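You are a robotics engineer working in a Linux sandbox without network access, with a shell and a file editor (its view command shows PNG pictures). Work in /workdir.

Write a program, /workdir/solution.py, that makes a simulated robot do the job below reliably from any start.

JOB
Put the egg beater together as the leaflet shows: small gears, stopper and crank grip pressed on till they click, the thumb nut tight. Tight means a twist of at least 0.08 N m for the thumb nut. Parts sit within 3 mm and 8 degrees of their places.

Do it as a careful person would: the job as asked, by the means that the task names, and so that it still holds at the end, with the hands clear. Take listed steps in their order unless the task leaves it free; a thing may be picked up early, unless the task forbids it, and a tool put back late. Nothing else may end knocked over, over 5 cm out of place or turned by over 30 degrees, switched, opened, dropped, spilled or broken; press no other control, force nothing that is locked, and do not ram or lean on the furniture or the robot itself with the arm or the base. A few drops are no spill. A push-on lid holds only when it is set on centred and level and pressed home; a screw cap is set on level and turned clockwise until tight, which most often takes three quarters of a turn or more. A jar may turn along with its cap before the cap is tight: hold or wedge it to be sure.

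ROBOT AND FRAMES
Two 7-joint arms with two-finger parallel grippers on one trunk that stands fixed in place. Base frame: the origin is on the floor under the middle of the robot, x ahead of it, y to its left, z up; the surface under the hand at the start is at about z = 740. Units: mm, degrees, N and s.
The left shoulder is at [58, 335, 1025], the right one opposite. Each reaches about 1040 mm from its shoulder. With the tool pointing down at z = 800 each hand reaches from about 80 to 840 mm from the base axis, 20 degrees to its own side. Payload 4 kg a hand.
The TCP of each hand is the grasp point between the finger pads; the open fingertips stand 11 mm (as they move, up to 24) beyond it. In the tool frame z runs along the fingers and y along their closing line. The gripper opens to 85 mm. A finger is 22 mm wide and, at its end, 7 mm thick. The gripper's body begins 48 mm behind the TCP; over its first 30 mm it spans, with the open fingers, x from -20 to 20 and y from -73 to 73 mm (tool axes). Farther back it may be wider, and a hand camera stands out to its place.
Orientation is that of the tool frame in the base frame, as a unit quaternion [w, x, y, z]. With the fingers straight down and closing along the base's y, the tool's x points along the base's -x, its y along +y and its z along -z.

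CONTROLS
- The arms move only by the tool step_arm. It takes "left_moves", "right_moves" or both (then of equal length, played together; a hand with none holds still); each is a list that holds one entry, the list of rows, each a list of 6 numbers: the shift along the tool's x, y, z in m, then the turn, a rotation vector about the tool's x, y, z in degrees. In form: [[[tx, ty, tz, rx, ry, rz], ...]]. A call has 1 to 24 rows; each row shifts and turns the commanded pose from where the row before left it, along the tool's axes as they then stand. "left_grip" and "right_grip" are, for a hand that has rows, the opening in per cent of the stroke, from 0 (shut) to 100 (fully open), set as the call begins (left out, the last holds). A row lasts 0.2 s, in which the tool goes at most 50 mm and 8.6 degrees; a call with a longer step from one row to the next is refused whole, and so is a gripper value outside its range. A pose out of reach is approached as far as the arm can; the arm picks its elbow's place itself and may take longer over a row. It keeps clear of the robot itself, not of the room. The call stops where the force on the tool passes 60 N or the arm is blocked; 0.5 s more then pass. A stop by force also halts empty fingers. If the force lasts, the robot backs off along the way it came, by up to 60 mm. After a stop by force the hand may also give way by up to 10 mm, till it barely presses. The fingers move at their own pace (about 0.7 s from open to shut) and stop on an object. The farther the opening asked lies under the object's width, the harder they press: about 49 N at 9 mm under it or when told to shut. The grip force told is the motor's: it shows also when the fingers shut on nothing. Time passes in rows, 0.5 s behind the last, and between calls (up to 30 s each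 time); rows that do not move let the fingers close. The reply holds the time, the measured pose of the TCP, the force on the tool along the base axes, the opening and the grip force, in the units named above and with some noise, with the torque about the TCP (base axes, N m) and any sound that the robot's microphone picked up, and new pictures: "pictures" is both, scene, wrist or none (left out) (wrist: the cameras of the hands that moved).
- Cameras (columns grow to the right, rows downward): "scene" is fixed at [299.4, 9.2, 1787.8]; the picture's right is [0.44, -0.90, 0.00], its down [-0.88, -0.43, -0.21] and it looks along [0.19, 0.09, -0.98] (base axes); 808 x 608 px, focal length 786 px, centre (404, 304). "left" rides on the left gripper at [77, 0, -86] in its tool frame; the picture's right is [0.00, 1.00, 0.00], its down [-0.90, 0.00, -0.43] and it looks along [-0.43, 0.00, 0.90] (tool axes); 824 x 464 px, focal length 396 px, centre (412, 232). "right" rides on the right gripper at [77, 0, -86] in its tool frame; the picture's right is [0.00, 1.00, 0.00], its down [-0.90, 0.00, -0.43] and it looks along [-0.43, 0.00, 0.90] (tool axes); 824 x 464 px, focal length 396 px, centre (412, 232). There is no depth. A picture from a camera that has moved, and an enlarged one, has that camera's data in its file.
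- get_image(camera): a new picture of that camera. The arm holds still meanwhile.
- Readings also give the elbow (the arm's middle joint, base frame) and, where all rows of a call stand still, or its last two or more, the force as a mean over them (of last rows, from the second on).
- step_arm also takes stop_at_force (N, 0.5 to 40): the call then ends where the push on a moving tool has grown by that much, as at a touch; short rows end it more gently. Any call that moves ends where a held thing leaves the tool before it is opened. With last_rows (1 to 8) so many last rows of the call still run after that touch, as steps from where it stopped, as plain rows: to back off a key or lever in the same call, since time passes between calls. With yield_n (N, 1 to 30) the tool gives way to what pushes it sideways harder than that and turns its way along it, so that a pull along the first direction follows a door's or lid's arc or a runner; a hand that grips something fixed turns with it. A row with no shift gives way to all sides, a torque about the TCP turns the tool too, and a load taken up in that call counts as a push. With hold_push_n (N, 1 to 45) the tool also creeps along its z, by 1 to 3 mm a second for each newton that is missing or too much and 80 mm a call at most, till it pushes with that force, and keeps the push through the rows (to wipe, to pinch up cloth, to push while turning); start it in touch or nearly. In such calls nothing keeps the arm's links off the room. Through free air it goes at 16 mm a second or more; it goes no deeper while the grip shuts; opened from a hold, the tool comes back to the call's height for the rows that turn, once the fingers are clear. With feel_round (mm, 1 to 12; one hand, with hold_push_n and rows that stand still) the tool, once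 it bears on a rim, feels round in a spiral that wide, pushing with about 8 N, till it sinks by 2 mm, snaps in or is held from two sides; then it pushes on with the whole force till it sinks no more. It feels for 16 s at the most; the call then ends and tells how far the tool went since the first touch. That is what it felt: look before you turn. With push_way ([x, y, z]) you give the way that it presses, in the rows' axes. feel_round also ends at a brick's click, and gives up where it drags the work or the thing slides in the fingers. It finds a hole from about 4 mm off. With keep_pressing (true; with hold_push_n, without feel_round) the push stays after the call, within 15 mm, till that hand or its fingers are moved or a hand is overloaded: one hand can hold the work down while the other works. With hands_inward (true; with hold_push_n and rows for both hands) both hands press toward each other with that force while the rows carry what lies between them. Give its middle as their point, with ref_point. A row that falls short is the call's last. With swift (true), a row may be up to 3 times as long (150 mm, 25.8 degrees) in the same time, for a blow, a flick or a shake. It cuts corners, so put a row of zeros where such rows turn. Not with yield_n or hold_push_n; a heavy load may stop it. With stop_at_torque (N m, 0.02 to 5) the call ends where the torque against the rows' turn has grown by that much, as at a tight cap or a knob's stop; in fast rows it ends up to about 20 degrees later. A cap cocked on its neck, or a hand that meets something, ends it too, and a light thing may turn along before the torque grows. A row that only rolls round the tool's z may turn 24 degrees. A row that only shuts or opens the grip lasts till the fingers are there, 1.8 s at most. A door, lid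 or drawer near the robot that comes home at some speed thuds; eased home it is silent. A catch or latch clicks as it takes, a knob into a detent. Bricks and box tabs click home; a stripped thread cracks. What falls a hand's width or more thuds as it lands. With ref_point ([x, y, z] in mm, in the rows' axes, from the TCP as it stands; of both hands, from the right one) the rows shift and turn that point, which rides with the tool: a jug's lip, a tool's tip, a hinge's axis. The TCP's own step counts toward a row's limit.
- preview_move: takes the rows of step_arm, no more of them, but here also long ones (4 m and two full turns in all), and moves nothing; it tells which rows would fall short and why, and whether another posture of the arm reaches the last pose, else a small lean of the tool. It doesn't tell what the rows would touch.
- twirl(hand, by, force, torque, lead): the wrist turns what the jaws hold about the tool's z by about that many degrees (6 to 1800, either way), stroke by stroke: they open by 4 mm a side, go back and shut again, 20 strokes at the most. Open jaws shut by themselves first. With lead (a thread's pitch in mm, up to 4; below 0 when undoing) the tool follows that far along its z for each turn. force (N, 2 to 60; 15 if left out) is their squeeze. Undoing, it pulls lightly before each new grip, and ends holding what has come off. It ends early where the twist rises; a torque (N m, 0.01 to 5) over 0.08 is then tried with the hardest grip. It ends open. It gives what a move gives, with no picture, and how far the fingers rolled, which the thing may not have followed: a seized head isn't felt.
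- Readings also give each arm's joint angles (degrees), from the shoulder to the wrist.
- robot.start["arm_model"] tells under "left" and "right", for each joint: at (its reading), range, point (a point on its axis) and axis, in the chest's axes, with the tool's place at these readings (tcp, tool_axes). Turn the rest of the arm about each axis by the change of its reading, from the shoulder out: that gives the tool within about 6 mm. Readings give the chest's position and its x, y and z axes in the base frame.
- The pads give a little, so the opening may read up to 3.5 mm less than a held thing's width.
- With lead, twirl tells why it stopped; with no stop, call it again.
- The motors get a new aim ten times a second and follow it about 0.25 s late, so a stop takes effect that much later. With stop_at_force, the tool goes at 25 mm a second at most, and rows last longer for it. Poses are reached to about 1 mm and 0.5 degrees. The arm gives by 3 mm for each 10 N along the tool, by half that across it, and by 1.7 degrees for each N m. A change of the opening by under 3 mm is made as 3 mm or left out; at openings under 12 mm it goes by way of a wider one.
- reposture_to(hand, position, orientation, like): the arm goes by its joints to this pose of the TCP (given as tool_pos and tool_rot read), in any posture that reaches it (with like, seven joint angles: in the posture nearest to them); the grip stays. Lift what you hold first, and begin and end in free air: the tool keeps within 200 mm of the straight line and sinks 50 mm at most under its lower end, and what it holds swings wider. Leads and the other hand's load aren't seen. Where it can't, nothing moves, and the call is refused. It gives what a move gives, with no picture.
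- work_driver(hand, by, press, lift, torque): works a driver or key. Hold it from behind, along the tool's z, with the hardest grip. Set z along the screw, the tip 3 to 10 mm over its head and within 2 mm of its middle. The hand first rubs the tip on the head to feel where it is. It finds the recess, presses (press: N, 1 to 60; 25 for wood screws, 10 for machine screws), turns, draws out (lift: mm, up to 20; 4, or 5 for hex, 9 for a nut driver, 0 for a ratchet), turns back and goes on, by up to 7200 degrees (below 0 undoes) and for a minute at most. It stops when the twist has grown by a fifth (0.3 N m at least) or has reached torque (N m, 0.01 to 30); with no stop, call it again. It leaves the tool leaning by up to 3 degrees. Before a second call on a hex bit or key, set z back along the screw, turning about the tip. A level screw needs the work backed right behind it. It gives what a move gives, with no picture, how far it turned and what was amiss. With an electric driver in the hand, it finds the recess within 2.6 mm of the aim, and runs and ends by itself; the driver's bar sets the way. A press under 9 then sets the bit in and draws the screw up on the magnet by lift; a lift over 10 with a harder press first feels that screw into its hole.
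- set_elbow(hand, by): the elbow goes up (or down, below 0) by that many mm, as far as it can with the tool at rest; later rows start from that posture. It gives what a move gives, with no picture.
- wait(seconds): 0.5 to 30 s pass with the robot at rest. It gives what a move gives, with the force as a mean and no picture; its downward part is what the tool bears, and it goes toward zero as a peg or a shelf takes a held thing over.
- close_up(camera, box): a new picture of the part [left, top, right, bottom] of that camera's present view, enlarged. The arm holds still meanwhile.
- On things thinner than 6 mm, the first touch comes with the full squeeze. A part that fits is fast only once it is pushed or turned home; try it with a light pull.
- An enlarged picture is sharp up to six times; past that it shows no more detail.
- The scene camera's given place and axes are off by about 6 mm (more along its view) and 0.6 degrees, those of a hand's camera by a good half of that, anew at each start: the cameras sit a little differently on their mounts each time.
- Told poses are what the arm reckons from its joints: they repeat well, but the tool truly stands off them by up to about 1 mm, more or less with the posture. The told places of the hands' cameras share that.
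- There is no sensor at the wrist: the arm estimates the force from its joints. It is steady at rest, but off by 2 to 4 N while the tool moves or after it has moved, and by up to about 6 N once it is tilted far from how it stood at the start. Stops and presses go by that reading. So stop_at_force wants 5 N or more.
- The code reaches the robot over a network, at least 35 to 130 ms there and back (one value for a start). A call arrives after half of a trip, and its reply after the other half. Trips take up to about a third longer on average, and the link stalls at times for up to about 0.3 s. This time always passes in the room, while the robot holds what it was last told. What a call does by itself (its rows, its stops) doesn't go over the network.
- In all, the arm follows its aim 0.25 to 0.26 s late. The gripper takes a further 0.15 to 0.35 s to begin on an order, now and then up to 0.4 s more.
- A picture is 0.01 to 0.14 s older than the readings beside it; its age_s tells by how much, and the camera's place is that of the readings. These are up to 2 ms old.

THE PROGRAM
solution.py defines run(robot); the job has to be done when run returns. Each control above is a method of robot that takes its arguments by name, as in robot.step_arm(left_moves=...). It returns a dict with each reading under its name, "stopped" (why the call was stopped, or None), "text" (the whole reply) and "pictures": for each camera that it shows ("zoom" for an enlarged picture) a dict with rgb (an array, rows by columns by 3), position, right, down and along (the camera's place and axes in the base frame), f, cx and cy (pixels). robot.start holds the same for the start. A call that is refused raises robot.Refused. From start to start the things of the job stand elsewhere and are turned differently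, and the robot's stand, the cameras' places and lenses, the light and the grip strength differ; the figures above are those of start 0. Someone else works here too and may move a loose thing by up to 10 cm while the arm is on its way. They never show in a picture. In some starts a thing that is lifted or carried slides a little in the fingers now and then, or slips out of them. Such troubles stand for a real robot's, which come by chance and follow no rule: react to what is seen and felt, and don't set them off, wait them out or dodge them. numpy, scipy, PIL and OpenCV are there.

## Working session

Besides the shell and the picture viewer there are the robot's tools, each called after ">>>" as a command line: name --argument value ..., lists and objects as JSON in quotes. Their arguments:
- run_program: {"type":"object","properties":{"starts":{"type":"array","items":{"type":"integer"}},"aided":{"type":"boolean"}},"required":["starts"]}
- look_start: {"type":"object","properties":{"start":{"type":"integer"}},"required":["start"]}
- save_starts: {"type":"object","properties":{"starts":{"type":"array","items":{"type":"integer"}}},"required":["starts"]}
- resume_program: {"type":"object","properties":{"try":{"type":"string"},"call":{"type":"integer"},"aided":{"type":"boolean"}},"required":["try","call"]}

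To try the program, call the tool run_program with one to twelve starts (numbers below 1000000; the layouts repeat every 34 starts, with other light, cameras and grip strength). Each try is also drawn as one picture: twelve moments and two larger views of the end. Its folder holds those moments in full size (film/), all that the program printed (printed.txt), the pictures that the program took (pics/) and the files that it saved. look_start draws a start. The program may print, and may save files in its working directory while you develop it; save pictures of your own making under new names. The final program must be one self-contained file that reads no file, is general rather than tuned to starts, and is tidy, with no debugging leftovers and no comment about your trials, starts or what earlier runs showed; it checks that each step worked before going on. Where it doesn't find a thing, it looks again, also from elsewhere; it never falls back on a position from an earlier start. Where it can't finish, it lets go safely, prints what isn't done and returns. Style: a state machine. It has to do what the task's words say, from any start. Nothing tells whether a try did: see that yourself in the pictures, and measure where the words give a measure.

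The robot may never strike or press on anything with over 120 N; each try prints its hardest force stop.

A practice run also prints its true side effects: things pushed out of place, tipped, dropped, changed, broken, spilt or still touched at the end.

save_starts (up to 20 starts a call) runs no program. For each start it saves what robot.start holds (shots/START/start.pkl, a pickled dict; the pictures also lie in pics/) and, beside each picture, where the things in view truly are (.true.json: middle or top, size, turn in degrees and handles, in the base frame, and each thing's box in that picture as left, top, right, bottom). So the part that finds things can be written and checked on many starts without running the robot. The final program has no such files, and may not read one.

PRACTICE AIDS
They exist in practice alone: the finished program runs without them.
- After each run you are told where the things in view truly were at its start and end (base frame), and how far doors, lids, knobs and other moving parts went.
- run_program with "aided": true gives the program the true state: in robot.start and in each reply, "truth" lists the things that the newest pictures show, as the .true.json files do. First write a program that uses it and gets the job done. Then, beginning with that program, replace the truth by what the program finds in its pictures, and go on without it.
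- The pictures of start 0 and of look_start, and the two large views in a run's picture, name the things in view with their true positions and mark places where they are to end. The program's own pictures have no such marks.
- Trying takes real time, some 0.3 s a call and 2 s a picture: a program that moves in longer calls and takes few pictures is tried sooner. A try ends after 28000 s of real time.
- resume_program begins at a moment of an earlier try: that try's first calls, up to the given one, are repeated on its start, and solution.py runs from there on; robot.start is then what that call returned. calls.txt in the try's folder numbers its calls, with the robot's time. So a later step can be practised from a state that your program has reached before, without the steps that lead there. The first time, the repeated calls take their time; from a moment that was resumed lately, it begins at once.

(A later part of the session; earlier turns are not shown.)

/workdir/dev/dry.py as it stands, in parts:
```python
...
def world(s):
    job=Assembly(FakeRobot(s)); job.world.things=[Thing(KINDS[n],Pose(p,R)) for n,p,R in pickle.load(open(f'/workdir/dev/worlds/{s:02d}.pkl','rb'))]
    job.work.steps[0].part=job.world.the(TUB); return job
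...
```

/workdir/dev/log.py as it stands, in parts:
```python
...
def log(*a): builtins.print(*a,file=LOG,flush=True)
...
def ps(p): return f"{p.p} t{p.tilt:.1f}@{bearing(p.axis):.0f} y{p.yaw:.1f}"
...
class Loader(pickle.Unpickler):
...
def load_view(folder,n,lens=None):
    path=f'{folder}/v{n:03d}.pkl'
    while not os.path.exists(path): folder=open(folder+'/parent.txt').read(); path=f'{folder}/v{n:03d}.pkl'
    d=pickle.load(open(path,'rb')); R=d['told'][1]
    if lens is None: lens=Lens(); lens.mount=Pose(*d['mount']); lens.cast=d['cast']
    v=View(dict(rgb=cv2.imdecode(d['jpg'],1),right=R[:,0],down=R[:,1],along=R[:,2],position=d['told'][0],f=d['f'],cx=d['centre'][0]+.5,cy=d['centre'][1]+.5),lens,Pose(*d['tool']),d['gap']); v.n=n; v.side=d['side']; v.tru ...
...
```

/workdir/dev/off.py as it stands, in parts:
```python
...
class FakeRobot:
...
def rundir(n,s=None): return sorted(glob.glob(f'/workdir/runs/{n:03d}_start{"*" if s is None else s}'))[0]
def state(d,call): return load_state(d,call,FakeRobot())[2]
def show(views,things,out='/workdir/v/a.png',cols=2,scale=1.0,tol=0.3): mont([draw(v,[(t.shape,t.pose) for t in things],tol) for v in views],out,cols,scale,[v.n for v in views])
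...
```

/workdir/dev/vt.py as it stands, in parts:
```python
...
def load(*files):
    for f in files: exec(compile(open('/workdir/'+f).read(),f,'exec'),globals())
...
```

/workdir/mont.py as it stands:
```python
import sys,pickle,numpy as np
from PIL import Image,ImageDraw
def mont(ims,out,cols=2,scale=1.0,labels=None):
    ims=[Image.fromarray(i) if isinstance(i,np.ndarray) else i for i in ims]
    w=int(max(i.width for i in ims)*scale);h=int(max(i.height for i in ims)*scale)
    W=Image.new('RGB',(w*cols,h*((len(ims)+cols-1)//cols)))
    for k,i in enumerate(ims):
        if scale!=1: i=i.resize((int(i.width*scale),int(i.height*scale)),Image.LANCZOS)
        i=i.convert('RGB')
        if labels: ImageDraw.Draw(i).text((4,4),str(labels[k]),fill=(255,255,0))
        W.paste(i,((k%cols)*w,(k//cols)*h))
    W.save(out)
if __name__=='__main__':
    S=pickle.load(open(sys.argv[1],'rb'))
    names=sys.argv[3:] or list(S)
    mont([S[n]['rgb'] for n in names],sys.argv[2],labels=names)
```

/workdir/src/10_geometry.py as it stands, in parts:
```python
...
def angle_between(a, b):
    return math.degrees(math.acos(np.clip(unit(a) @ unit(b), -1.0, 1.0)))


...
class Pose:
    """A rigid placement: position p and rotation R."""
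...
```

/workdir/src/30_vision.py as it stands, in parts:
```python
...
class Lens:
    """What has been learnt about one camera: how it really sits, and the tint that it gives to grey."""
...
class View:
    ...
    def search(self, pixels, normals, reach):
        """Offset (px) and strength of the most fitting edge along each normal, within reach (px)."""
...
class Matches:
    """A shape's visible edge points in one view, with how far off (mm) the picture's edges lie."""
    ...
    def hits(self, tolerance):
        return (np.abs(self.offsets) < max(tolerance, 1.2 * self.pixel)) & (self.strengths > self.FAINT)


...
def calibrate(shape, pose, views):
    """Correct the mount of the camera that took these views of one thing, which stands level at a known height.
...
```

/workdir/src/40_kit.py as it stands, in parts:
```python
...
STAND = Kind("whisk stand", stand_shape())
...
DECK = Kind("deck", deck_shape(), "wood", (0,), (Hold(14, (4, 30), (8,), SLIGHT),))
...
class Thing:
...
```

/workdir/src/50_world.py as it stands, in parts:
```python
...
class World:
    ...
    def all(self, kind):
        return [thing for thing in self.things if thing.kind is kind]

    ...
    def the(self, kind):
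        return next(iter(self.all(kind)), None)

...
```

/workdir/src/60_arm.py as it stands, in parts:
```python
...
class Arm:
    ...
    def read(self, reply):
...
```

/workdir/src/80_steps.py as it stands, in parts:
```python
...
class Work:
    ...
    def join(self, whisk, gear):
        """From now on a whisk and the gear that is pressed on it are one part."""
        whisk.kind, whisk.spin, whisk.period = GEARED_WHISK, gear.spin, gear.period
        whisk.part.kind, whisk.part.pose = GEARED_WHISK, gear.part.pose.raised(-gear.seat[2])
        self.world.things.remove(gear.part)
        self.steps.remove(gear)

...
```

>>> run_program --starts '[388,400,358]'

```text
start 388: the program ran to its end; ended at 246 s after 159 calls; force stops 0; side effects: none; picture: runs/055_start388/film.png
truly, at the start (base frame, mm): beater tub middle [576.0, -186.0, 788.0], turned -88.0 degrees; gear deck middle [639.0, 88.0, 774.0], turned -71.0 degrees; whisk head middle [723.0, -294.0, 763.0], turned 46.0 degrees; whisk head middle [765.0, -450.0, 759.0], turned 42.0 degrees; crank wheel middle [437.0, 51.0, 764.0], turned 90.0 degrees; steel collar middle [435.0, -379.0, 751.0], turned 64.0 degrees; small gear middle [514.0, -19.0, 754.0], turned -168.0 degrees; small gear middle [469.0, -154.0, 754.0], turned -126.0 degrees; thumb nut middle [523.0, -315.0, 756.0], turned 95.0 degrees; crank grip middle [397.0, -205.0, 758.0], turned 115.0 degrees; filler stopper middle [440.0, -450.0, 757.0], turned 94.0 degrees; whisk stand middle [653.0, -419.0, 782.0], turned -88.0 degrees; red napkin middle [606.0, -672.0, 756.0], its own corners [[567.0, -700.0, 741.0], [511.0, -635.0, 741.0], [587.0, -576.0, 750.0], [716.0, -762.0, 741.0]], 27% lying open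; egg beater board middle [546.0, -187.0, 744.0], turned -88.0 degrees
truly, at the end (base frame, mm): beater tub middle [576.0, -186.0, 788.0], turned -88.0 degrees; gear deck middle [576.0, -187.0, 848.0], turned -88.0 degrees; whisk head middle [723.0, -294.0, 763.0], turned 46.0 degrees; whisk head middle [765.0, -450.0, 759.0], turned 42.0 degrees; crank wheel middle [437.0, 51.0, 764.0], turned 90.0 degrees; steel collar middle [435.0, -379.0, 751.0], turned 64.0 degrees; small gear middle [514.0, -19.0, 754.0], turned -168.0 degrees; small gear middle [469.0, -154.0, 754.0], turned -126.0 degrees; thumb nut middle [523.0, -315.0, 756.0], turned 95.0 degrees; crank grip middle [397.0, -205.0, 758.0], turned 115.0 degrees; filler stopper middle [440.0, -450.0, 757.0], turned 94.0 degrees; egg beater board middle [546.0, -187.0, 744.0], turned -88.0 degrees; whisk stand middle [653.0, -419.0, 782.0], turned -88.0 degrees; egg carrier middle [625.0, 475.0, 770.0], turned -90.0 degrees; egg beater leaflet middle [874.0, -50.0, 873.0], turned -87.0 degrees; egg carrier middle [625.0, 665.0, 770.0], turned -90.0 degrees

start 400: the program ran to its end; ended at 521 s after 332 calls; force stops 0; side effects: none; picture: runs/055_start400/film.png
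truly, at the start (base frame, mm): beater tub middle [589.0, -135.0, 788.0], turned -87.0 degrees; gear deck middle [641.0, 139.0, 774.0], turned 21.0 degrees; whisk head middle [666.0, -261.0, 767.0], turned 103.0 degrees; whisk head middle [484.0, -322.0, 767.0], turned 53.0 degrees; crank wheel middle [408.0, 115.0, 764.0], turned -146.0 degrees; steel collar middle [548.0, -21.0, 751.0], turned -107.0 degrees; small gear middle [646.0, -17.0, 754.0], turned 176.0 degrees; small gear middle [712.0, -168.0, 754.0], turned 9.0 degrees; thumb nut middle [469.0, -80.0, 756.0], turned -70.0 degrees; crank grip middle [666.0, -170.0, 758.0], turned 139.0 degrees; filler stopper middle [378.0, -327.0, 749.0], turned 162.0 degrees; egg beater board middle [559.0, -137.0, 744.0], turned -87.0 degrees; whisk stand middle [671.0, -366.0, 782.0], turned -87.0 degrees; egg beater leaflet middle [892.0, -6.0, 873.0], turned -85.0 degrees
truly, at the end (base frame, mm): beater tub middle [590.0, -134.0, 788.0], turned -87.0 degrees; gear deck middle [590.0, -135.0, 848.0], turned -87.0 degrees; whisk head middle [666.0, -261.0, 767.0], turned 103.0 degrees; whisk head middle [484.0, -322.0, 767.0], turned 53.0 degrees; crank wheel middle [408.0, 115.0, 764.0], turned -146.0 degrees; steel collar middle [549.0, -21.0, 751.0], turned -107.0 degrees; small gear middle [646.0, -17.0, 754.0], turned 176.0 degrees; small gear middle [712.0, -168.0, 754.0], turned 9.0 degrees; thumb nut middle [469.0, -80.0, 756.0], turned -70.0 degrees; crank grip middle [666.0, -170.0, 758.0], turned 139.0 degrees; filler stopper middle [378.0, -327.0, 749.0], turned 162.0 degrees; egg beater board middle [559.0, -137.0, 744.0], turned -87.0 degrees; whisk stand middle [672.0, -366.0, 782.0], turned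 -87.0 degrees; egg carrier middle [625.0, 525.0, 770.0], turned -90.0 degrees; egg beater leaflet middle [892.0, -6.0, 873.0], turned -85.0 degrees; red napkin middle [606.0, -622.0, 756.0], its own corners [[567.0, -650.0, 741.0], [511.0, -584.0, 741.0], [587.0, -526.0, 750.0], [716.0, -712.0, 741.0]], 27% lying open

start 358: the program ran to its end; ended at 262 s after 157 calls; force stops 0; side effects: none; picture: runs/055_start358/film.png
truly, at the start (base frame, mm): beater tub middle [500.0, 43.0, 788.0], turned -19.0 degrees; gear deck middle [704.0, 156.0, 774.0], turned 72.0 degrees; whisk head middle [482.0, -294.0, 767.0], turned 65.0 degrees; whisk head middle [790.0, -467.0, 759.0], turned -32.0 degrees; crank wheel middle [466.0, 228.0, 764.0], turned 151.0 degrees; steel collar middle [740.0, -51.0, 751.0], turned -84.0 degrees; small gear middle [518.0, -201.0, 754.0], turned 59.0 degrees; small gear middle [493.0, -140.0, 754.0], turned -70.0 degrees; thumb nut middle [613.0, -322.0, 756.0], turned 161.0 degrees; crank grip middle [728.0, -91.0, 758.0], turned 54.0 degrees; filler stopper middle [417.0, -324.0, 752.0], turned -88.0 degrees; egg beater board middle [602.0, -62.0, 744.0], turned -88.0 degrees; whisk stand middle [709.0, -294.0, 782.0], turned -88.0 degrees
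truly, at the end (base frame, mm): beater tub middle [500.0, 43.0, 788.0], turned -19.0 degrees; gear deck middle [500.0, 43.0, 848.0], turned -19.0 degrees; whisk head middle [482.0, -294.0, 767.0], turned 65.0 degrees; whisk head middle [790.0, -467.0, 759.0], turned -32.0 degrees; crank wheel middle [466.0, 228.0, 764.0], turned 151.0 degrees; steel collar middle [740.0, -51.0, 751.0], turned -84.0 degrees; small gear middle [518.0, -201.0, 754.0], turned 59.0 degrees; small gear middle [493.0, -140.0, 754.0], turned -70.0 degrees; thumb nut middle [613.0, -322.0, 756.0], turned 161.0 degrees; crank grip middle [728.0, -91.0, 758.0], turned 54.0 degrees; filler stopper middle [417.0, -324.0, 752.0], turned -88.0 degrees; egg beater board middle [602.0, -62.0, 744.0], turned -88.0 degrees; whisk stand middle [709.0, -294.0, 782.0], turned -88.0 degrees; red napkin middle [656.0, -622.0, 756.0], its own corners [[617.0, -650.0, 741.0], [561.0, -584.0, 741.0], [637.0, -526.0, 750.0], [766.0, -711.0, 741.0]], 27% lying open; egg bread half middle [480.0, -815.0, 748.0], turned -86.0 degrees
```

```bash
cd /workdir; for s in 388 400 358; do echo "--- $s"; grep -E "tub|deck|calibrate|==" runs/055_start$s/log.txt | grep -v "^   #" | cut -c1-170 | sed -n 1,44p; done
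```

```text
--- 388
== survey @0 t0 deck on the tub 
   find_large deck 0.83 [636.47  86.2  759.  ] t0.0@0 y-71.5
   find_large tub 0.75 [ 575.01 -186.69  748.  ] t0.0@0 y92.0
== calibrate @33 t53 deck on the tub 
   calibrate [ 653.76 -420.31  748.  ] t0.0@0 y91.7 0.92 mount [-0.74  1.22 -3.35] [-0.09  0.07  0.01]
   calibrate [638.87  87.46 759.  ] t0.0@0 y-71.4 0.88 mount [-0.3  -0.73 -4.54] [ 0.06 -0.01 -0.15]
== take_stock @81 t113 deck on the tub 
   fit deck v1,2,3,4 f3 [638.32  87.05 759.  ] t0.0@0 y-71.3 d[-0.55 -0.41  0.  ] a0.1 ok 0.94
   fit tub v1,2,3,4 f3 [ 575.24 -186.78  748.  ] t0.0@0 y91.8 d[ 0.23 -0.09  0.  ] a0.1 ok 0.87
== next_step @115 t251 deck on the tub 
== locate @115 t251 deck on the tub 
   fit_closely deck v33,34 f4 [638.84  87.48 759.58] t0.0@0 y-71.3 d[0.52 0.43 0.58] a0.0 ok 0.90
== choose_grasp @123 t261 deck on the tub 
== sight_tub @123 t261 deck on the tub 
   fit_closely tub v35 f3 [ 576.5  -187.33  748.  ] t0.0@0 y-88.3 d[ 1.26 -0.55  0.  ] a0.1 ok 0.75
== pick @128 t267 deck on the tub right cost 0.9 w14L10 relay False way [0. 0. 1.] tool-tilt 10
   fit_closely deck v36 f3 [640.68  86.9  759.55] t0.0@0 y-71.5 d[ 1.84 -0.57 -0.03] a0.2 ok 0.89
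== carry @135 t277 deck on the tub 
== align @137 t283 deck on the tub 
   fit_held deck v37 [ 577.42 -187.63  847.78] t0.7@-5 y-88.1 d[ 0.21 -0.71 -0.17] a0.5 ok 0.91
== set_down @141 t286 deck on the tub 
== leave_in_place @145 t296 deck on the tub 
== check @147 t299 deck on the tub 
   fit_closely deck v38,39 f6 [ 576.74 -187.6   833.41] t0.1@-145 y-88.2 d[-0.16  0.12  0.02] a0.3 ok 0.84
   fit_closely tub v40,41 f3 [ 576.44 -187.13  748.  ] t0.0@0 y-88.4 d[-0.07  0.2   0.  ] a0.1 ok 0.84
== judge @159 t311 deck on the tub offset [0.57 0.41] tilt 0.1 engaged False tight False
== review @159 t311 deck on the tub 
== next_step @159 t311 deck on the tub 
--- 400
== survey @0 t0 deck on the tub 
   find_large deck 0.86 [638.83 139.91 759.  ] t0.0@0 y21.0
   find_large tub 0.74 [ 588.46 -136.57  748.  ] t0.0@0 y94.0
== calibrate @31 t52 deck on the tub 
   calibrate [ 674.27 -369.38  748.  ] t0.0@0 y93.7 0.71 mount [-1.17 -2.67  2.12] [-0.32 -0.2  -0.07]
   calibrate [642.26 139.44 759.  ] t0.0@0 y20.8 0.89 mount [-0.48 -5.19  3.87] [-0.29  0.1   0.17]
== take_stock @79 t113 deck on the tub 
   fit deck v1,2,3,4 f3 [641.65 139.25 759.  ] t0.0@0 y20.8 d[-0.61 -0.19  0.  ] a0.0 ok 0.89
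   fit tub v1,2,3,4 f3 [ 590.3  -135.27  748.  ] t0.0@0 y93.3 d[1.84 1.3  0.  ] a0.7 ok 0.75
   find_large tub 0.75 [ 590.3  -135.29  748.  ] t0.0@0 y93.3
== next_step @174 t384 deck on the tub 
== locate @174 t384 deck on the tub 
   fit_closely deck v49,50 f4 [641.97 139.31 759.29] t0.0@0 y20.8 d[0.32 0.07 0.29] a0.0 ok 0.89
== choose_grasp @182 t405 deck on the tub 
== sight_tub @182 t405 deck on the tub 
   fit_closely tub v51 f3 [ 589.44 -134.36  748.  ] t0.0@0 y-86.8 d[-0.86  0.92  0.  ] a0.1 ok 0.78
== pick @186 t412 deck on the tub left cost 0.8 w14L10 relay False way [0. 0. 1.] tool-tilt 10
   fit_closely deck v52 f3 [641.83 139.89 759.27] t0.0@0 y20.9 d[-0.14  0.58 -0.02] a0.1 ok 0.92
== carry @193 t424 deck on the tub 
== align @195 t429 deck on the tub 
   fit_held deck v53 [ 590.37 -134.52  847.24] t0.2@99 y-86.4 d[ 0.47  0.21 -1.44] a0.2 ok 0.93
== set_down @199 t433 deck on the tub 
== leave_in_place @203 t442 deck on the tub 
== check @205 t447 deck on the tub 
   fit_closely deck v54,55 f6 [ 594.72 -135.76  836.09] t1.0@-173 y-86.3 d[ 4.26 -0.6   4.16] a1.1 ok 0.84
   fit_closely tub v56,57 f3 [ 597.3  -137.85  748.  ] t0.0@0 y-86.5 d[ 7.85 -3.49  0.  ] a0.3 ok 0.67
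   fit_closely deck v58,59 f4 [ 596.29 -135.57  836.96] t1.0@-173 y-86.1 d[1.56 0.19 0.87] a0.2 ok 0.87
== judge @225 t473 deck on the tub offset [2.5  3.96] tilt 1.0 engaged False tight False
== choose_grasp @225 t473 deck on the tub 
== sight_tub @225 t473 deck on the tub 
   fit_closely tub v60 f3 [ 593.37 -133.73  748.  ] t0.0@0 y-86.0 d[-3.93  4.12  0.  ] a0.5 ok 0.77
== pick @228 t476 deck on the tub right cost 0.0 w14L0 relay False way [0. 0. 1.] tool-tilt 1
   fit_closely deck v61 f3 [ 595.   -135.96  837.  ] t1.0@-173 y-86.0 d[-1.29 -0.39  0.05] a0.1 ok 0.69
== carry @236 t487 deck on the tub 
== align @238 t489 deck on the tub 
   fit_held deck v62 [ 593.33 -134.24  846.37] t0.1@-172 y-86.5 d[-0.48 -0.16 -1.34] a0.1 ok 0.95
== set_down @242 t493 deck on the tub 
== leave_in_place @248 t516 deck on the tub 
== check @250 t520 deck on the tub 
   fit_closely deck v63,64 f6 [ 594.46 -135.25  835.63] t0.7@-171 y-86.0 d[0.12 0.16 0.16] a0.9 ok 0.92
   fit_closely tub v65,66 f3 [ 598.53 -135.49  748.  ] t0.0@0 y-86.0 d[ 5.16 -1.76  0.  ] a0.0 ok 0.75
   fit_closely deck v67,68 f4 [ 595.04 -135.36  836.48] t0.7@-171 y-86.0 d[ 0.59 -0.11  0.84] a0.0 ok 0.86
== judge @268 t539 deck on the tub offset [3.49 3.48] tilt 0.7 engaged False tight False
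== choose_grasp @268 t539 deck on the tub 
--- 358
== survey @0 t0 deck on the tub 
   find_large deck 0.85 [703.51 156.68 759.  ] t0.0@0 y72.2
   find_large tub 0.78 [498.83  42.3  748.  ] t0.0@0 y160.8
== calibrate @30 t50 deck on the tub 
   calibrate [ 707.72 -294.81  748.  ] t0.0@0 y92.2 0.92 mount [-0.65  4.91 -2.36] [-0.18  0.26  0.03]
   calibrate [703.67 155.2  759.  ] t0.0@0 y72.2 0.88 mount [-0.18 -1.46  4.85] [-0.05  0.35 -0.15]
== take_stock @80 t130 deck on the tub 
   fit deck v1,2,3,4 f3 [703.12 154.82 759.  ] t0.0@0 y72.2 d[-0.55 -0.38  0.  ] a0.0 ok 0.87
   fit tub v1,2,3,4 f3 [499.45  41.51 748.  ] t0.0@0 y161.0 d[ 0.63 -0.79  0.  ] a0.2 ok 0.83
== next_step @112 t268 deck on the tub 
== locate @112 t268 deck on the tub 
   fit_closely deck v33,34 f4 [703.51 154.87 759.19] t0.0@0 y72.2 d[0.4  0.05 0.19] a0.1 ok 0.89
== choose_grasp @120 t277 deck on the tub 
== sight_tub @120 t278 deck on the tub 
   fit_closely tub v35 f3 [499.53  42.23 748.  ] t0.0@0 y-19.2 d[0.07 0.72 0.  ] a0.2 ok 0.79
== pick @123 t281 deck on the tub left cost 0.4 w14L10 relay False way [0. 0. 1.] tool-tilt 10
   fit_closely deck v36 f3 [703.35 155.16 759.2 ] t0.0@0 y72.2 d[-0.17  0.29  0.01] a0.0 ok 0.90
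== carry @130 t290 deck on the tub 
== align @132 t294 deck on the tub 
   fit_held deck v37 [499.71  40.64 848.89] t0.4@-33 y-19.2 d[-0.03 -1.13 -0.62] a0.4 ok 0.91
== set_down @136 t301 deck on the tub 
== leave_in_place @140 t308 deck on the tub 
== check @142 t312 deck on the tub 
   fit_closely deck v38,39 f6 [499.7   43.02 832.92] t0.2@-55 y-19.1 d[-0.19  0.5   0.13] a0.2 ok 0.88
   fit_closely tub v40,41 f3 [499.72  42.29 748.  ] t0.0@0 y-18.9 d[0.19 0.06 0.  ] a0.3 ok 0.89
== judge @157 t330 deck on the tub offset [ 0.73 -0.08] tilt 0.2 engaged False tight False
== review @157 t330 deck on the tub 
== next_step @157 t330 deck on the tub 
```

```bash
cd /workdir; awk '/== align @195/,/== check @205/' runs/055_start400/log.txt | cut -c1-200; awk '/== align @238/,0' runs/055_start400/log.txt | cut -c1-200; awk '/== align @137/,/== check @147/' runs/055_start388/log.txt | cut -c1-200
```

```text
== align @195 t429 deck on the tub 
   fit_held deck v53 [ 590.37 -134.52  847.24] t0.2@99 y-86.4 d[ 0.47  0.21 -1.44] a0.2 ok 0.93
== set_down @199 t433 deck on the tub 
   height 8.74
   height 8.74
   #203 step_arm l {'stop_at_f': 8.0} -> [ 588.5 -134.1  868.4] F[0.3 1.9 5.3] M[-0.09  0.24  0.09] gap 14.1 g39.6  
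   height -1.06
== leave_in_place @203 t442 deck on the tub 
   #204 step_arm l {'left_grip': 28.4} -> [ 588.5 -134.   868.4] F[0.3 2.1 1.4] M[-0.24  0.18  0.05] gap 24.0 g0.0  
== check @205 t447 deck on the tub 
== align @238 t489 deck on the tub 
   fit_held deck v62 [ 593.33 -134.24  846.37] t0.1@-172 y-86.5 d[-0.48 -0.16 -1.34] a0.1 ok 0.95
== set_down @242 t493 deck on the tub 
   height 10.07
   height 10.07
   #246 step_arm r {'stop_at_f': 8.0} -> [ 594.5 -135.5  869.3] F[-1.7  0.7  1.5] M[-0.01 -0.47  0.11] gap 14.1 g39.6 TOUCH 
   height 2.56
   #247 step_arm r {'stop_at_f': 8.0} -> [ 594.6 -135.2  869.2] F[0.  2.1 0.6] M[-0.28 -0.22 -0.07] gap 14.1 g39.8 TOUCH 
   height 2.47
   #248 step_arm r {'stop_at_f': 12.0} -> [ 595.6 -135.6  869.2] F[-1.8  2.4 -1.2] M[-0.43 -0.17  0.02] gap 14.1 g39.5 TOUCH 
   height 2.47
   height 2.47
== leave_in_place @248 t516 deck on the tub 
   #249 step_arm r {'right_gri': 28.4} -> [ 594.  -134.5  869.2] F[-2.5  2.5 -2.9] M[-0.23 -0.4   0.05] gap 24.0 g0.1  
== check @250 t520 deck on the tub 
   fit_closely deck v63,64 f6 [ 594.46 -135.25  835.63] t0.7@-171 y-86.0 d[0.12 0.16 0.16] a0.9 ok 0.92
   fit_closely tub v65,66 f3 [ 598.53 -135.49  748.  ] t0.0@0 y-86.0 d[ 5.16 -1.76  0.  ] a0.0 ok 0.75
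   fit_closely deck v67,68 f4 [ 595.04 -135.36  836.48] t0.7@-171 y-86.0 d[ 0.59 -0.11  0.84] a0.0 ok 0.86
== judge @268 t539 deck on the tub offset [3.49 3.48] tilt 0.7 engaged False tight False
== choose_grasp @268 t539 deck on the tub 
== sight_tub @268 t539 deck on the tub 
   fit_closely tub v69 f3 [ 598.53 -135.49  748.  ] t0.0@0 y-86.0 d[0. 0. 0.] a0.0 ok 0.00
== pick @271 t542 deck on the tub right cost 0.0 w14L0 relay False way [0. 0. 1.] tool-tilt 1
   #273 step_arm r {'right_gri': 28.2} -> [ 593.6 -135.5  914.1] F[-1.4  2.2  1.3] M[-0.2  -0.24  0.12] gap 23.7 g0.0  
   fit_closely deck v70 f3 [ 594.22 -135.11  836.46] t0.7@-171 y-85.5 d[-0.83  0.25 -0.02] a0.5 ok 0.76
   #276 step_arm r {'stop_at_f': 9.0} -> [ 593.8 -134.9  869.3] F[ 0.1  2.1 -0.2] M[-0.16 -0.09  0.05] gap 23.7 g0.0  
   #277 step_arm r {'right_gri': 0.0} -> [ 593.8 -135.   869.9] F[-0.9  4.2 -0.4] M[-0.31 -0.01  0.08] gap 14.1 g39.9  
== carry @278 t553 deck on the tub 
== align @280 t555 deck on the tub 
   fit_held deck v71 [ 600.23 -135.99  847.53] t0.6@95 y-86.4 d[ 1.32 -0.62 -1.13] a0.6 ok 0.89
== set_down @284 t565 deck on the tub 
   height 10.22
   height 10.22
   #288 step_arm r {'stop_at_f': 8.0} -> [ 597.7 -135.2  875.7] F[-0.9  4.1  1. ] M[-0.43 -0.3   0.04] gap 14.1 g40.3 TOUCH 
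   height 8.13
   #289 step_arm r {'stop_at_f': 8.0} -> [ 597.3 -134.9  875.8] F[-0.9  4.1 -1.2] M[-0.32 -0.39 -0.06] gap 14.1 g39.7 TOUCH 
   height 8.22
   #290 step_arm r {'stop_at_f': 12.0} -> [ 597.6 -134.9  875.9] F[-2.   4.6 -1.9] M[-0.6  -0.34  0.04] gap 14.1 g40.1 TOUCH 
   height 8.32
   height 8.32
   height 9.01
   height 9.01
   #295 step_arm r {'stop_at_f': 8.0} -> [ 599.6 -133.1  876. ] F[-1.5  1.9 -0.9] M[-0.12 -0.24  0.  ] gap 14.1 g39.4 TOUCH 
   height 8.43
   #296 step_arm r {'stop_at_f': 8.0} -> [ 600.  -132.8  876.3] F[-0.9  1.2  0.3] M[ 0.03 -0.19  0.07] gap 14.1 g40.3 TOUCH 
   height 8.72
   #297 step_arm r {'stop_at_f': 12.0} -> [ 600.5 -132.8  876.2] F[-1.1  1.9  0. ] M[-0.14 -0.29  0.04] gap 14.1 g39.7 TOUCH 
   height 8.62
   height 8.62
   height 8.62
   height 8.62
   #302 step_arm r {'stop_at_f': 8.0} -> [ 598.1 -131.7  876.3] F[-2.3  1.3  1.2] M[-0.15 -0.47  0.16] gap 14.1 g39.6 TOUCH 
   height 8.72
   #303 step_arm r {'stop_at_f': 8.0} -> [ 597.7 -131.6  876.3] F[-1.1  1.4 -0.2] M[-0.06 -0.21 -0.07] gap 14.1 g40.0 TOUCH 
   height 8.72
   #304 step_arm r {'stop_at_f': 12.0} -> [ 598.3 -131.5  876.2] F[-2.9  1.8 -1.2] M[-0.16 -0.56  0.06] gap 14.1 g39.5 TOUCH 
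   height 8.62
   height 8.62
   height 8.52
   height 8.52
   #309 step_arm r {'stop_at_f': 8.0} -> [ 593.8 -133.4  872.9] F[-2.4  2.8 -1.2] M[-0.31 -0.27  0.05] gap 14.1 g39.5 TOUCH 
   height 5.33
   #310 step_arm r {'stop_at_f': 8.0} -> [ 594.2 -133.2  873.2] F[-1.1  2.  -1.4] M[-0.18 -0.14  0.06] gap 14.1 g39.6 TOUCH 
   height 5.62
   #311 step_arm r {'stop_at_f': 12.0} -> [ 594.3 -133.   873.2] F[-1.4  3.9 -0.6] M[-0.52 -0.26  0.1 ] gap 14.1 g39.4 TOUCH 
   height 5.62
   height 5.62
   height 7.81
   height 7.81
   #316 step_arm r {'stop_at_f': 8.0} -> [ 594.1 -136.4  870.3] F[-0.9  2.8  1.1] M[-0.13 -0.06  0.1 ] gap 14.1 g39.8 TOUCH 
   height 2.72
   #317 step_arm r {'stop_at_f': 8.0} -> [ 594.4 -136.4  870.3] F[-0.5  5.7 -0.2] M[-0.54 -0.14 -0.05] gap 14.1 g40.2 TOUCH 
   height 2.72
   #318 step_arm r {'stop_at_f': 12.0} -> [ 594.5 -136.4  870.2] F[-1.9  2.9 -2.1] M[-0.17 -0.25 -0.01] gap 14.1 g39.7 TOUCH 
   height 2.62
   height 2.62
== leave_in_place @318 t686 deck on the tub 
   #319 step_arm r {'right_gri': 28.4} -> [ 594.  -136.5  869.9] F[-0.8  3.9 -1.7] M[-0.4  -0.15  0.  ] gap 24.0 g0.2  
== check @320 t689 deck on the tub 
   fit_closely deck v72,73 f6 [ 596.79 -136.78  835.11] t0.8@151 y-86.5 d[ 0.97  0.01 -0.51] a1.0 ok 0.91
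   fit_closely tub v74,75 f3 [ 597.41 -136.6   748.  ] t0.0@0 y-86.1 d[-1.13 -1.11  0.  ] a0.0 ok 0.75
== judge @332 t700 deck on the tub offset [0.64 2.11] tilt 0.8 engaged False tight False
== review @332 t700 deck on the tub 
== next_step @332 t700 deck on the tub 
real 700.4114277362823
== align @137 t283 deck on the tub 
   fit_held deck v37 [ 577.42 -187.63  847.78] t0.7@-5 y-88.1 d[ 0.21 -0.71 -0.17] a0.5 ok 0.91
== set_down @141 t286 deck on the tub 
   height 10.11
   height 10.11
   #145 step_arm r {'stop_at_f': 8.0} -> [ 575.7 -187.3  867.1] F[-0.1  0.3  0.4] M[-0.06 -0.14  0.07] gap 14.1 g48.3 TOUCH 
   height 0.39
   height 0.39
== leave_in_place @145 t296 deck on the tub 
   #146 step_arm r {'right_gri': 28.4} -> [ 575.7 -187.3  867.1] F[-0.2  0.3  0.5] M[-0.15 -0.06  0.07] gap 23.7 g0.1  
== check @147 t299 deck on the tub 
```

```bash
cd /workdir; cat dev/off.py; grep -h "   calibrate \[" runs/04[35]_start*/log.txt runs/033_start*/log.txt | awk '{print $0}' | cut -c1-140 | head -70
```

```text
# offline: exec(open('/workdir/dev/off.py').read())
OFFLINE=True
exec(open('/workdir/dev/vt.py').read()); load_all(); load('dev/log.py')
class FakeRobot:
    Refused=RuntimeError
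    def __init__(s,n=0): s.start=pickle.load(open(f'/workdir/shots/{n%34}/start.pkl','rb'))
def rundir(n,s=None): return sorted(glob.glob(f'/workdir/runs/{n:03d}_start{"*" if s is None else s}'))[0]
def state(d,call): return load_state(d,call,FakeRobot())[2]
def show(views,things,out='/workdir/v/a.png',cols=2,scale=1.0,tol=0.3): mont([draw(v,[(t.shape,t.pose) for t in things],tol) for v in views],out,cols,scale,[v.n for v in views])
import re
def stock(d):
    l=Loader(open(d+'/stock.pkl','rb')); l.robot=FakeRobot(); l.folder=d; job=l.load()[2]
    for m in list(re.finditer(r'fit (deck|whisk stand) v\[(.*?)\] L',open(d+'/log.txt').read())):
        th=job.world.the(KINDS[m[1]]); V=[load_view(d,n) for n in eval(m[2])]; lens=job.arms[V[0].side=='right'].lens
        for v in V: v.lens=lens
        th.pose=calibrate(th.shape,Pose((*th.pose.p[:2],759 if th.kind is DECK else 748)).spun(th.pose.yaw),V)[0]
    return job
def cases(kinds=None,runs=(14,)):
    for d in sorted(sum([glob.glob(f'/workdir/runs/{r:03d}_*') for r in runs],[])):
        if not os.path.exists(d+'/parts.pkl'): continue
        job=stock(d)
        for name,t,ns in pickle.load(open(d+'/parts.pkl','rb')):
            if kinds is None or KINDS[name] in kinds:
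                V=[load_view(d,n) for n in ns]
                for v in V: v.lens=job.arms[v.side=='right'].lens
                yield d,job,KINDS[name],t,V
   calibrate [ 590.49 -276.62  748.  ] t0.0@0 y88.0 0.93 mount [ 4.67 -3.58  2.49] [0.12 0.27 0.03]
   calibrate [594.16 240.12 759.  ] t0.0@0 y-143.4 0.91 mount [0.44 0.92 2.07] [-0.13  0.09 -0.03]
   calibrate [ 590.48 -135.78  748.  ] t0.0@0 y89.6 0.94 mount [ 0.4   2.4  -4.56] [ 0.08  0.13 -0.02]
   calibrate [589.31 399.69 759.  ] t0.0@0 y-120.6 0.79 mount [ 1.72 -2.29 -5.97] [-0.3   0.07 -0.1 ]
   calibrate [ 709.65 -323.93  748.  ] t0.0@0 y91.1 0.78 mount [-1.27 -1.25  2.06] [0.14 0.36 0.08]
   calibrate [700.02  88.87 759.  ] t0.0@0 y93.8 0.90 mount [-0.06 -2.72  3.96] [ 0.08  0.16 -0.08]
   calibrate [ 719.35 -364.69  748.  ] t0.0@0 y91.2 0.93 mount [ 0.6   2.42 -3.93] [ 0.02 -0.07  0.12]
   calibrate [728.88 165.26 759.  ] t0.0@0 y-91.3 0.91 mount [ 3.02 -2.64 -3.98] [-0.1   0.22 -0.06]
   calibrate [ 593.68 -225.41  748.  ] t0.0@0 y89.6 0.84 mount [ 1.93  0.28 -1.21] [-0.03  0.04  0.09]
   calibrate [551.41 265.03 759.  ] t0.0@0 y-70.6 0.90 mount [0.78 0.13 2.23] [ 0.2   0.37 -0.06]
   calibrate [ 608.36 -326.08  748.  ] t0.0@0 y88.7 0.92 mount [ 2.93 -2.26  2.31] [-0.05 -0.08  0.06]
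   calibrate [604.7 143.3 759. ] t0.0@0 y-91.2 0.90 mount [ 1.36  0.6  -2.8 ] [-0.24 -0.02 -0.08]
   calibrate [ 671.83 -365.    748.  ] t0.0@0 y93.1 0.92 mount [-3.09 -3.2  -2.28] [-0.06 -0.29  0.01]
   calibrate [640.62 139.76 759.  ] t0.0@0 y20.9 0.85 mount [-1.92 -3.62  2.16] [-0.2   0.25 -0.  ]
   calibrate [ 664.37 -342.72  748.  ] t0.0@0 y91.3 0.93 mount [-0.81  1.67  9.38] [ 0.16 -0.04  0.03]
   calibrate [658.14 151.44 759.  ] t0.0@0 y-6.1 0.89 mount [ 0.86 -5.65  1.41] [ 0.2  -0.13 -0.18]
   calibrate [ 644.36 -269.24  748.  ] t0.0@0 y87.2 0.92 mount [ 2.14 -0.25 -7.22] [ 0.09 -0.25  0.05]
   calibrate [666.55 250.91 759.  ] t0.0@0 y96.0 0.90 mount [-0.86 -3.42 -4.52] [-0.05  0.39 -0.1 ]
   calibrate [ 494.96 -183.06  748.  ] t0.0@0 y88.4 0.93 mount [ 0.51  0.89 -5.13] [-0.07  0.02  0.01]
   calibrate [508.32 280.12 759.  ] t0.0@0 y99.9 0.90 mount [-0.95 -3.71  0.37] [ 0.04  0.15 -0.04]
   calibrate [ 624.28 -345.94  748.  ] t0.0@0 y89.4 0.93 mount [ 0.6  -0.8  -3.06] [ 0.11 -0.08  0.04]
   calibrate [548.17 215.47 759.  ] t0.0@0 y-82.9 0.86 mount [-0.48 -0.42  5.34] [-0.36  0.12  0.02]
   calibrate [ 652.53 -418.27  748.  ] t0.0@0 y91.9 0.91 mount [ 1.39 -0.84  6.26] [-0.18  0.14  0.07]
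   calibrate [638.71  87.63 759.  ] t0.0@0 y-71.3 0.90 mount [ 0.68 -2.32 -5.65] [ 0.26 -0.11 -0.12]
   calibrate [ 662.36 -184.53  748.  ] t0.0@0 y89.6 0.90 mount [ 4.45  1.86 -5.43] [0.04 0.22 0.09]
   calibrate [629.24 346.33 759.  ] t0.0@0 y-77.8 0.90 mount [ 2.71  2.39 -9.7 ] [-0.23  0.27  0.03]
   calibrate [ 708.12 -293.1   748.  ] t0.0@0 y91.8 0.93 mount [ 2.13  1.39 -0.78] [-0.14  0.12 -0.02]
   calibrate [702.87 155.48 759.  ] t0.0@0 y72.0 0.88 mount [ 0.51 -2.35 -3.57] [-0.32  0.15 -0.11]
   calibrate [ 632.42 -247.18  748.  ] t0.0@0 y90.3 0.91 mount [-1.04  1.78 -0.31] [0.2  0.13 0.05]
   calibrate [641.78 316.63 759.  ] t0.0@0 y-6.1 0.62 mount [-0.77  0.94  3.59] [ 0.05  0.13 -0.07]
   calibrate [ 632.98 -247.86  748.  ] t0.0@0 y90.3 0.94 mount [-1.31  1.44  4.42] [0.17 0.24 0.08]
   calibrate [ 660.23 -343.91  748.  ] t0.0@0 y90.2 0.92 mount [ 2.54 -1.8   0.24] [-0.2   0.   -0.02]
   calibrate [654.03 164.05 759.  ] t0.0@0 y51.7 0.92 mount [1.65 2.52 2.3 ] [-0.31  0.34 -0.12]
   calibrate [ 609.22 -276.01  748.  ] t0.0@0 y88.9 0.92 mount [ 1.59 -2.97 -1.65] [0.07 0.25 0.07]
   calibrate [606.73 193.86 759.  ] t0.0@0 y-91.3 0.86 mount [-1.17 -1.68  6.56] [-0.02  0.08  0.04]
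   calibrate [ 716.84 -192.8   748.  ] t0.0@0 y91.3 0.93 mount [2.44 1.58 0.57] [ 0.08  0.06 -0.04]
   calibrate [638.81 377.06 759.  ] t0.0@0 y-0.7 0.89 mount [-2.08 -1.21  4.26] [-0.01 -0.23  0.1 ]
   calibrate [ 604.89 -173.62  748.  ] t0.0@0 y90.0 0.92 mount [-2.83 -0.42  2.73] [-0.18  0.1  -0.01]
   calibrate [602.35 266.89 759.  ] t0.0@0 y24.9 0.90 mount [-1.18 -0.76  1.43] [-0.28  0.14  0.01]
   calibrate [ 608.92 -206.54  748.  ] t0.0@0 y89.3 0.91 mount [-0.09  3.41  4.4 ] [ 0.06 -0.11  0.02]
   calibrate [581.59 267.49 759.  ] t0.0@0 y178.7 0.90 mount [-0.08 -1.31 -2.28] [-0.4   0.12  0.17]
   calibrate [ 656.35 -338.51  748.  ] t0.0@0 y90.9 0.92 mount [-0.4  -0.71 -6.66] [ 0.23 -0.18 -0.07]
   calibrate [677.91 138.25 759.  ] t0.0@0 y-95.7 0.82 mount [-2.    0.25 -3.02] [-0.12  0.35 -0.07]
   calibrate [ 668.18 -317.09  748.  ] t0.0@0 y89.5 0.91 mount [-0.91  1.08 -2.19] [-0.19  0.06 -0.06]
   calibrate [656.24 204.43 759.  ] t0.0@0 y-67.9 0.85 mount [2.48 2.17 0.94] [-0.3   0.03 -0.02]
   calibrate [ 609.01 -328.25  748.  ] t0.0@0 y89.7 0.92 mount [-0.67  0.66  8.47] [0.08 0.04 0.02]
   calibrate [615.58 191.96 759.  ] t0.0@0 y-81.0 0.87 mount [-1.42 -3.88 -1.7 ] [0.03 0.24 0.09]
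   calibrate [ 662.16 -253.04  748.  ] t0.0@0 y88.8 0.92 mount [ 1.53 -0.4   0.56] [-0.21  0.24  0.02]
   calibrate [594.56 334.05 759.  ] t0.0@0 y-86.1 0.83 mount [ 0.65 -4.03 -1.18] [-0.01 -0.13 -0.03]
   calibrate [ 607.78 -186.75  748.  ] t0.0@0 y89.9 0.93 mount [-1.42  1.62  9.92] [-0.05  0.15  0.02]
   calibrate [600.23 374.89 759.  ] t0.0@0 y8.0 0.87 mount [ 1.61 -2.8  -6.67] [-0.14 -0.01  0.07]
   calibrate [ 554.34 -123.25  748.  ] t0.0@0 y89.2 0.93 mount [ 0.23  3.1  -2.81] [-0.05  0.33  0.02]
   calibrate [561.91 290.55 759.  ] t0.0@0 y-171.1 0.90 mount [ 2.9  -1.56  1.19] [-0.12  0.36 -0.02]
   calibrate [ 709.18 -323.62  748.  ] t0.0@0 y90.9 0.92 mount [-1.46  0.65 -7.99] [-0.1  -0.05  0.01]
   calibrate [700.04  90.15 759.  ] t0.0@0 y94.0 0.92 mount [ 0.48 -1.99  3.41] [-0.16 -0.1   0.03]
   calibrate [ 609.27 -276.94  748.  ] t0.0@0 y88.4 0.92 mount [-4.15  0.39 -5.67] [-0.01 -0.09  0.04]
   calibrate [605.96 193.27 759.  ] t0.0@0 y-91.5 0.88 mount [ 2.16  2.61 -6.83] [-0.2  -0.13 -0.02]
   calibrate [ 605.45 -175.98  748.  ] t0.0@0 y89.6 0.93 mount [-1.23 -1.42 -2.61] [ 0.06  0.04 -0.05]
   calibrate [603.73 266.81 759.  ] t0.0@0 y25.4 0.84 mount [-1.43 -4.12  4.74] [-0.16  0.03 -0.04]
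   calibrate [ 588.35 -181.27  748.  ] t0.0@0 y88.8 0.91 mount [ 3.32 -1.07  3.1 ] [ 0.16  0.06 -0.03]
   calibrate [587.71 273.07 759.  ] t0.0@0 y9.4 0.90 mount [ 0.31  0.19 -0.7 ] [ 0.03 -0.15  0.  ]
```

```bash
cd /workdir; cat dev/vt.py | head -40; cat > /tmp/c1.py <<'E'
exec(open('/workdir/dev/off.py').read())
d=rundir(55,400)
job=state(d,31)
st=job.world.the(STAND); print(ps(st.pose))
vs_=[load_view(d,n) for n in range(1,24)]
print([(v.n,v.side) for v in vs_])
V=[v for v in vs_ if v.side=='right' and v.n>8][:7]
print([v.n for v in V])
lens=Lens(); lens.cast=V[0].lens.cast
for v in V: v.lens=lens
p,m=calibrate(st.shape,st.pose,V); print(ps(p),m,lens.mount.p)
show(V,[Thing(STAND,p)],cols=3,scale=0.65,tol=0.5)
E
python3 /tmp/c1.py
```

```text
# offline helpers
import pickle,sys,inspect,numpy as np
from scipy.optimize import least_squares
np.set_printoptions(precision=2,suppress=True,linewidth=160)
sys.path.insert(0,'/workdir')
from mont import mont
def load(*files):
    for f in files: exec(compile(open('/workdir/'+f).read(),f,'exec'),globals())
def draw(view,items,tol=0.2):
    im=view.rgb.copy()
    for shape,pose in items:
        m=Matches(view,shape,pose,3*tol); h=m.hits(tol)
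        for u,ok in zip(view.project(m.points),h): cv2.circle(im,(int(round(u[0]*8)),int(round(u[1]*8))),12,(0,255,0) if ok else (255,0,255),-1,cv2.LINE_AA,3)
    return im
def fitdims(builder,free,poses,views,fixed={},reaches=(1.5,1.,.7,.5,.4,.3,.3),mount=None,verbose=True,prior=0.3):
    """poses: one per view (free) or a single shared pose"""
    par={k:v.default for k,v in inspect.signature(builder).parameters.items()}; par.update(fixed)
    single=not isinstance(poses,list); poses=[poses] if single else list(poses)
    for reach in reaches:
        sh=builder(**par); data=[]
        for i,v in enumerate(views):
            pose=poses[0 if single else i]; eye=pose.local(v.camera.p)
            P,T,ex=sh.edges(eye); m=Matches(v,sh,pose,reach)
            W=pose.apply(P); idx=np.array([np.argmin(((W-q)**2).sum(1)) for q in m.points],int)
            J=[]
            for k in free:
                p2=dict(par); p2[k]+=0.01; P2=builder(**p2).edges(eye)[0]
                J.append((((P2-P)[idx]@pose.R.T)*m.normals).sum(1)/0.01 if len(P2)==len(P) else np.zeros(len(idx)))
            A=np.zeros((len(idx),6*len(poses))); j=0 if single else i
            A[:,6*j:6*j+6]=motion_rows(m.points,m.normals,pose.p)
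            own=-motion_rows(v.told.local(m.points),m.normals@v.told.R,v.told.local(v.camera.p))*(mount is not None)
            data.append((m,np.hstack([np.array(J).T.reshape(len(idx),-1),own,A])))
        A=np.vstack([d[1] for d in data]); off=np.concatenate([d[0].offsets for d in data])
        damp=np.array([prior]*len(free)+[.05]*3+[2e3]*3+[.01,.01,.01,1,1,1]*len(poses)); st=np.zeros(A.shape[1])
        for _ in range(4):
            w=np.concatenate([m.weights(m.offsets-a@st) for m,a in data]); st=np.linalg.solve((A.T*w)@A+np.diag(damp),(A.T*w)@off)
        for k,s in zip(free,st): par[k]+=s
        n=len(free)
        if mount is not None:
            b=mount.nudged(st[n:n+6]); mount.p,mount.R=b.p,b.R
[ 672.57 -372.47  748.  ] t0.0@0 y93.8
[(1, 'left'), (2, 'left'), (3, 'left'), (4, 'left'), (5, 'left'), (6, 'right'), (7, 'right'), (8, 'right'), (9, 'right'), (10, 'right'), (11, 'right'), (12, 'right'), (13, 'right'), (14, 'right'), (15, 'right'), (16, 'left'), (17, 'left'), (18, 'left'), (19, 'left'), (20, 'left'), (21, 'left'), (22, 'left'), (23, 'right')]
[9, 10, 11, 12, 13, 14, 15]
[ 674.27 -369.38  748.  ] t0.0@0 y93.7 0.7113337507827175 [-1.17 -2.67  2.12]
```

View /workdir/v/a.png

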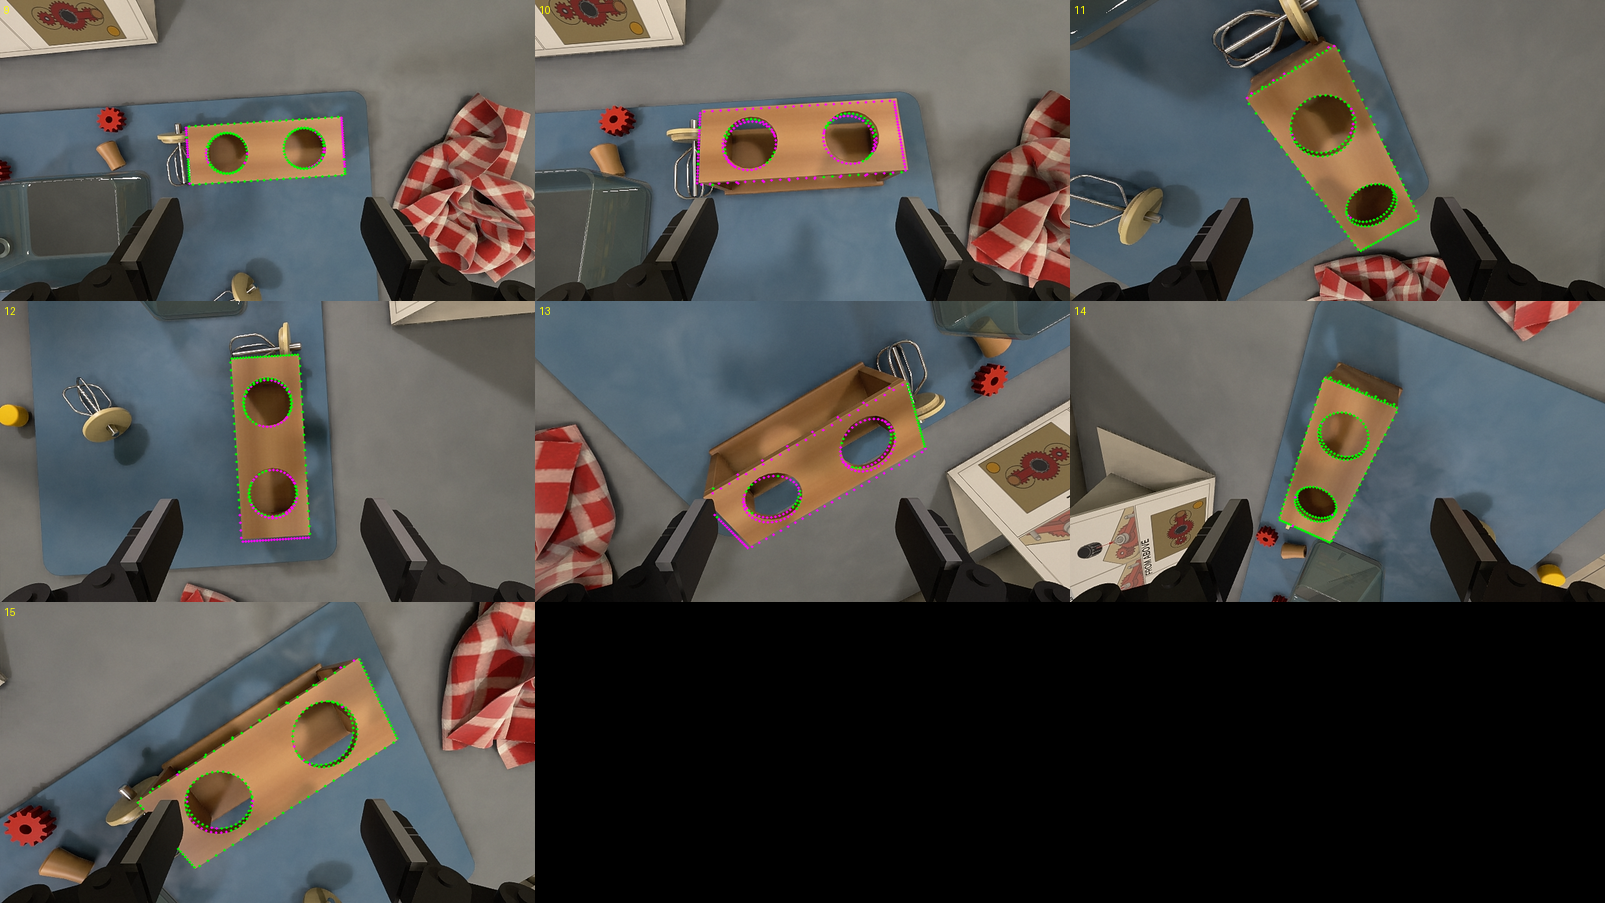

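```bash
cd /workdir; nproc; cat > /tmp/c2.py <<'E'
exec(open('/workdir/dev/off.py').read())
import multiprocessing as mp
def sets(d):
    t=open(d+'/log.txt').read()
    m=re.search(r'== calibrate @(\d+)',t); n=re.search(r'== take_stock @(\d+)',t)
    if not(m and n): return
    l=Loader(open(f'{d}/s{int(m[1]):04d}.pkl','rb')); l.robot=FakeRobot(); l.folder=d; _,nv0,job=l.load()
    l=Loader(open(f'{d}/s{int(n[1]):04d}.pkl','rb')); l.robot=FakeRobot(); l.folder=d; _,nv1,job1=l.load()
    V=[load_view(d,k) for k in range(nv0+1,nv1+1)]
    for side in ('right','left'):
        W=[v for v in V if v.side==side]
        for g in ([W] if len(W)<=7 else [W[:7],W[7:]]):
            tg=min(job.world.all(DECK)+job.world.all(STAND),key=lambda t:angle_between(t.middle-g[0].told.p,g[0].told.axis))
            yield side,tg,g
def work(d):
    out=[]
    for side,tg,V in sets(d):
        lens=Lens(); lens.cast=V[0].lens.cast
        for v in V: v.lens=lens
        rng=np.random.default_rng(0); res=[]; t0=time.time()
        for k in range(10):
            lens.mount=Pose(rng.normal(size=3)*3.5*(k>0))
            p,m=calibrate(tg.shape,tg.pose,V)
            worst=min(Matches(v,tg.shape,p,2.0).hits(0.6).mean() for v in V)
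            res.append((m,worst,lens.mount.p.copy(),p))
        b=max(res,key=lambda r:r[0])
        tr=''
        if V[-1].truth:
            c=[t for t in V[-1].truth if tg.kind.name.split()[-1] in str(t.get('name',''))]
            if c: tr=np.array(c[0].get('middle',c[0].get('top')))[:2]-b[3].p[:2]
        out.append(f"{d[-12:]} {side[0]} {tg.kind.name[-5:]} n{len(V)} first {res[0][0]:.2f}/{res[0][1]:.2f} best {b[0]:.2f}/{b[1]:.2f} dm {np.linalg.norm(b[2]-res[0][2]):.1f} |m| {np.linalg.norm(b[2]):.1f} good {sum(np.linalg.norm(r[2]-b[2])<0.7 for r in res)} t{(time.time()-t0)/10:.1f} {tr}")
    return out
if __name__=='__main__':
    ds=sorted(sum([glob.glob(f'/workdir/runs/{r:03d}_*') for r in (29,33,43,45,55)],[]))
    with mp.Pool(8) as P:
        for o in P.imap(work,ds): print('\n'.join(o),flush=True)
E
OMP_NUM_THREADS=1 python3 /tmp/c2.py 2>&1 | tail -95
```

```text
2
multiprocessing.pool.RemoteTraceback: 
"""
Traceback (most recent call last):
  File "/tmp/c2.py", line 30, in work
    if c: tr=np.array(c[0].get('middle',c[0].get('top')))[:2]-b[3].p[:2]
             ~~~~~~~~~~~~~~~~~~~~~~~~~~~~~~~~~~~~~~~~~~~~^^^^
IndexError: too many indices for array: array is 0-dimensional, but 1 were indexed
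"""

The above exception was the direct cause of the following exception:

Traceback (most recent call last):
  File "/tmp/c2.py", line 36, in <module>
    for o in P.imap(work,ds): print('\n'.join(o),flush=True)
             ~~~~~~^^^^^^^^^
IndexError: too many indices for array: array is 0-dimensional, but 1 were indexed
```

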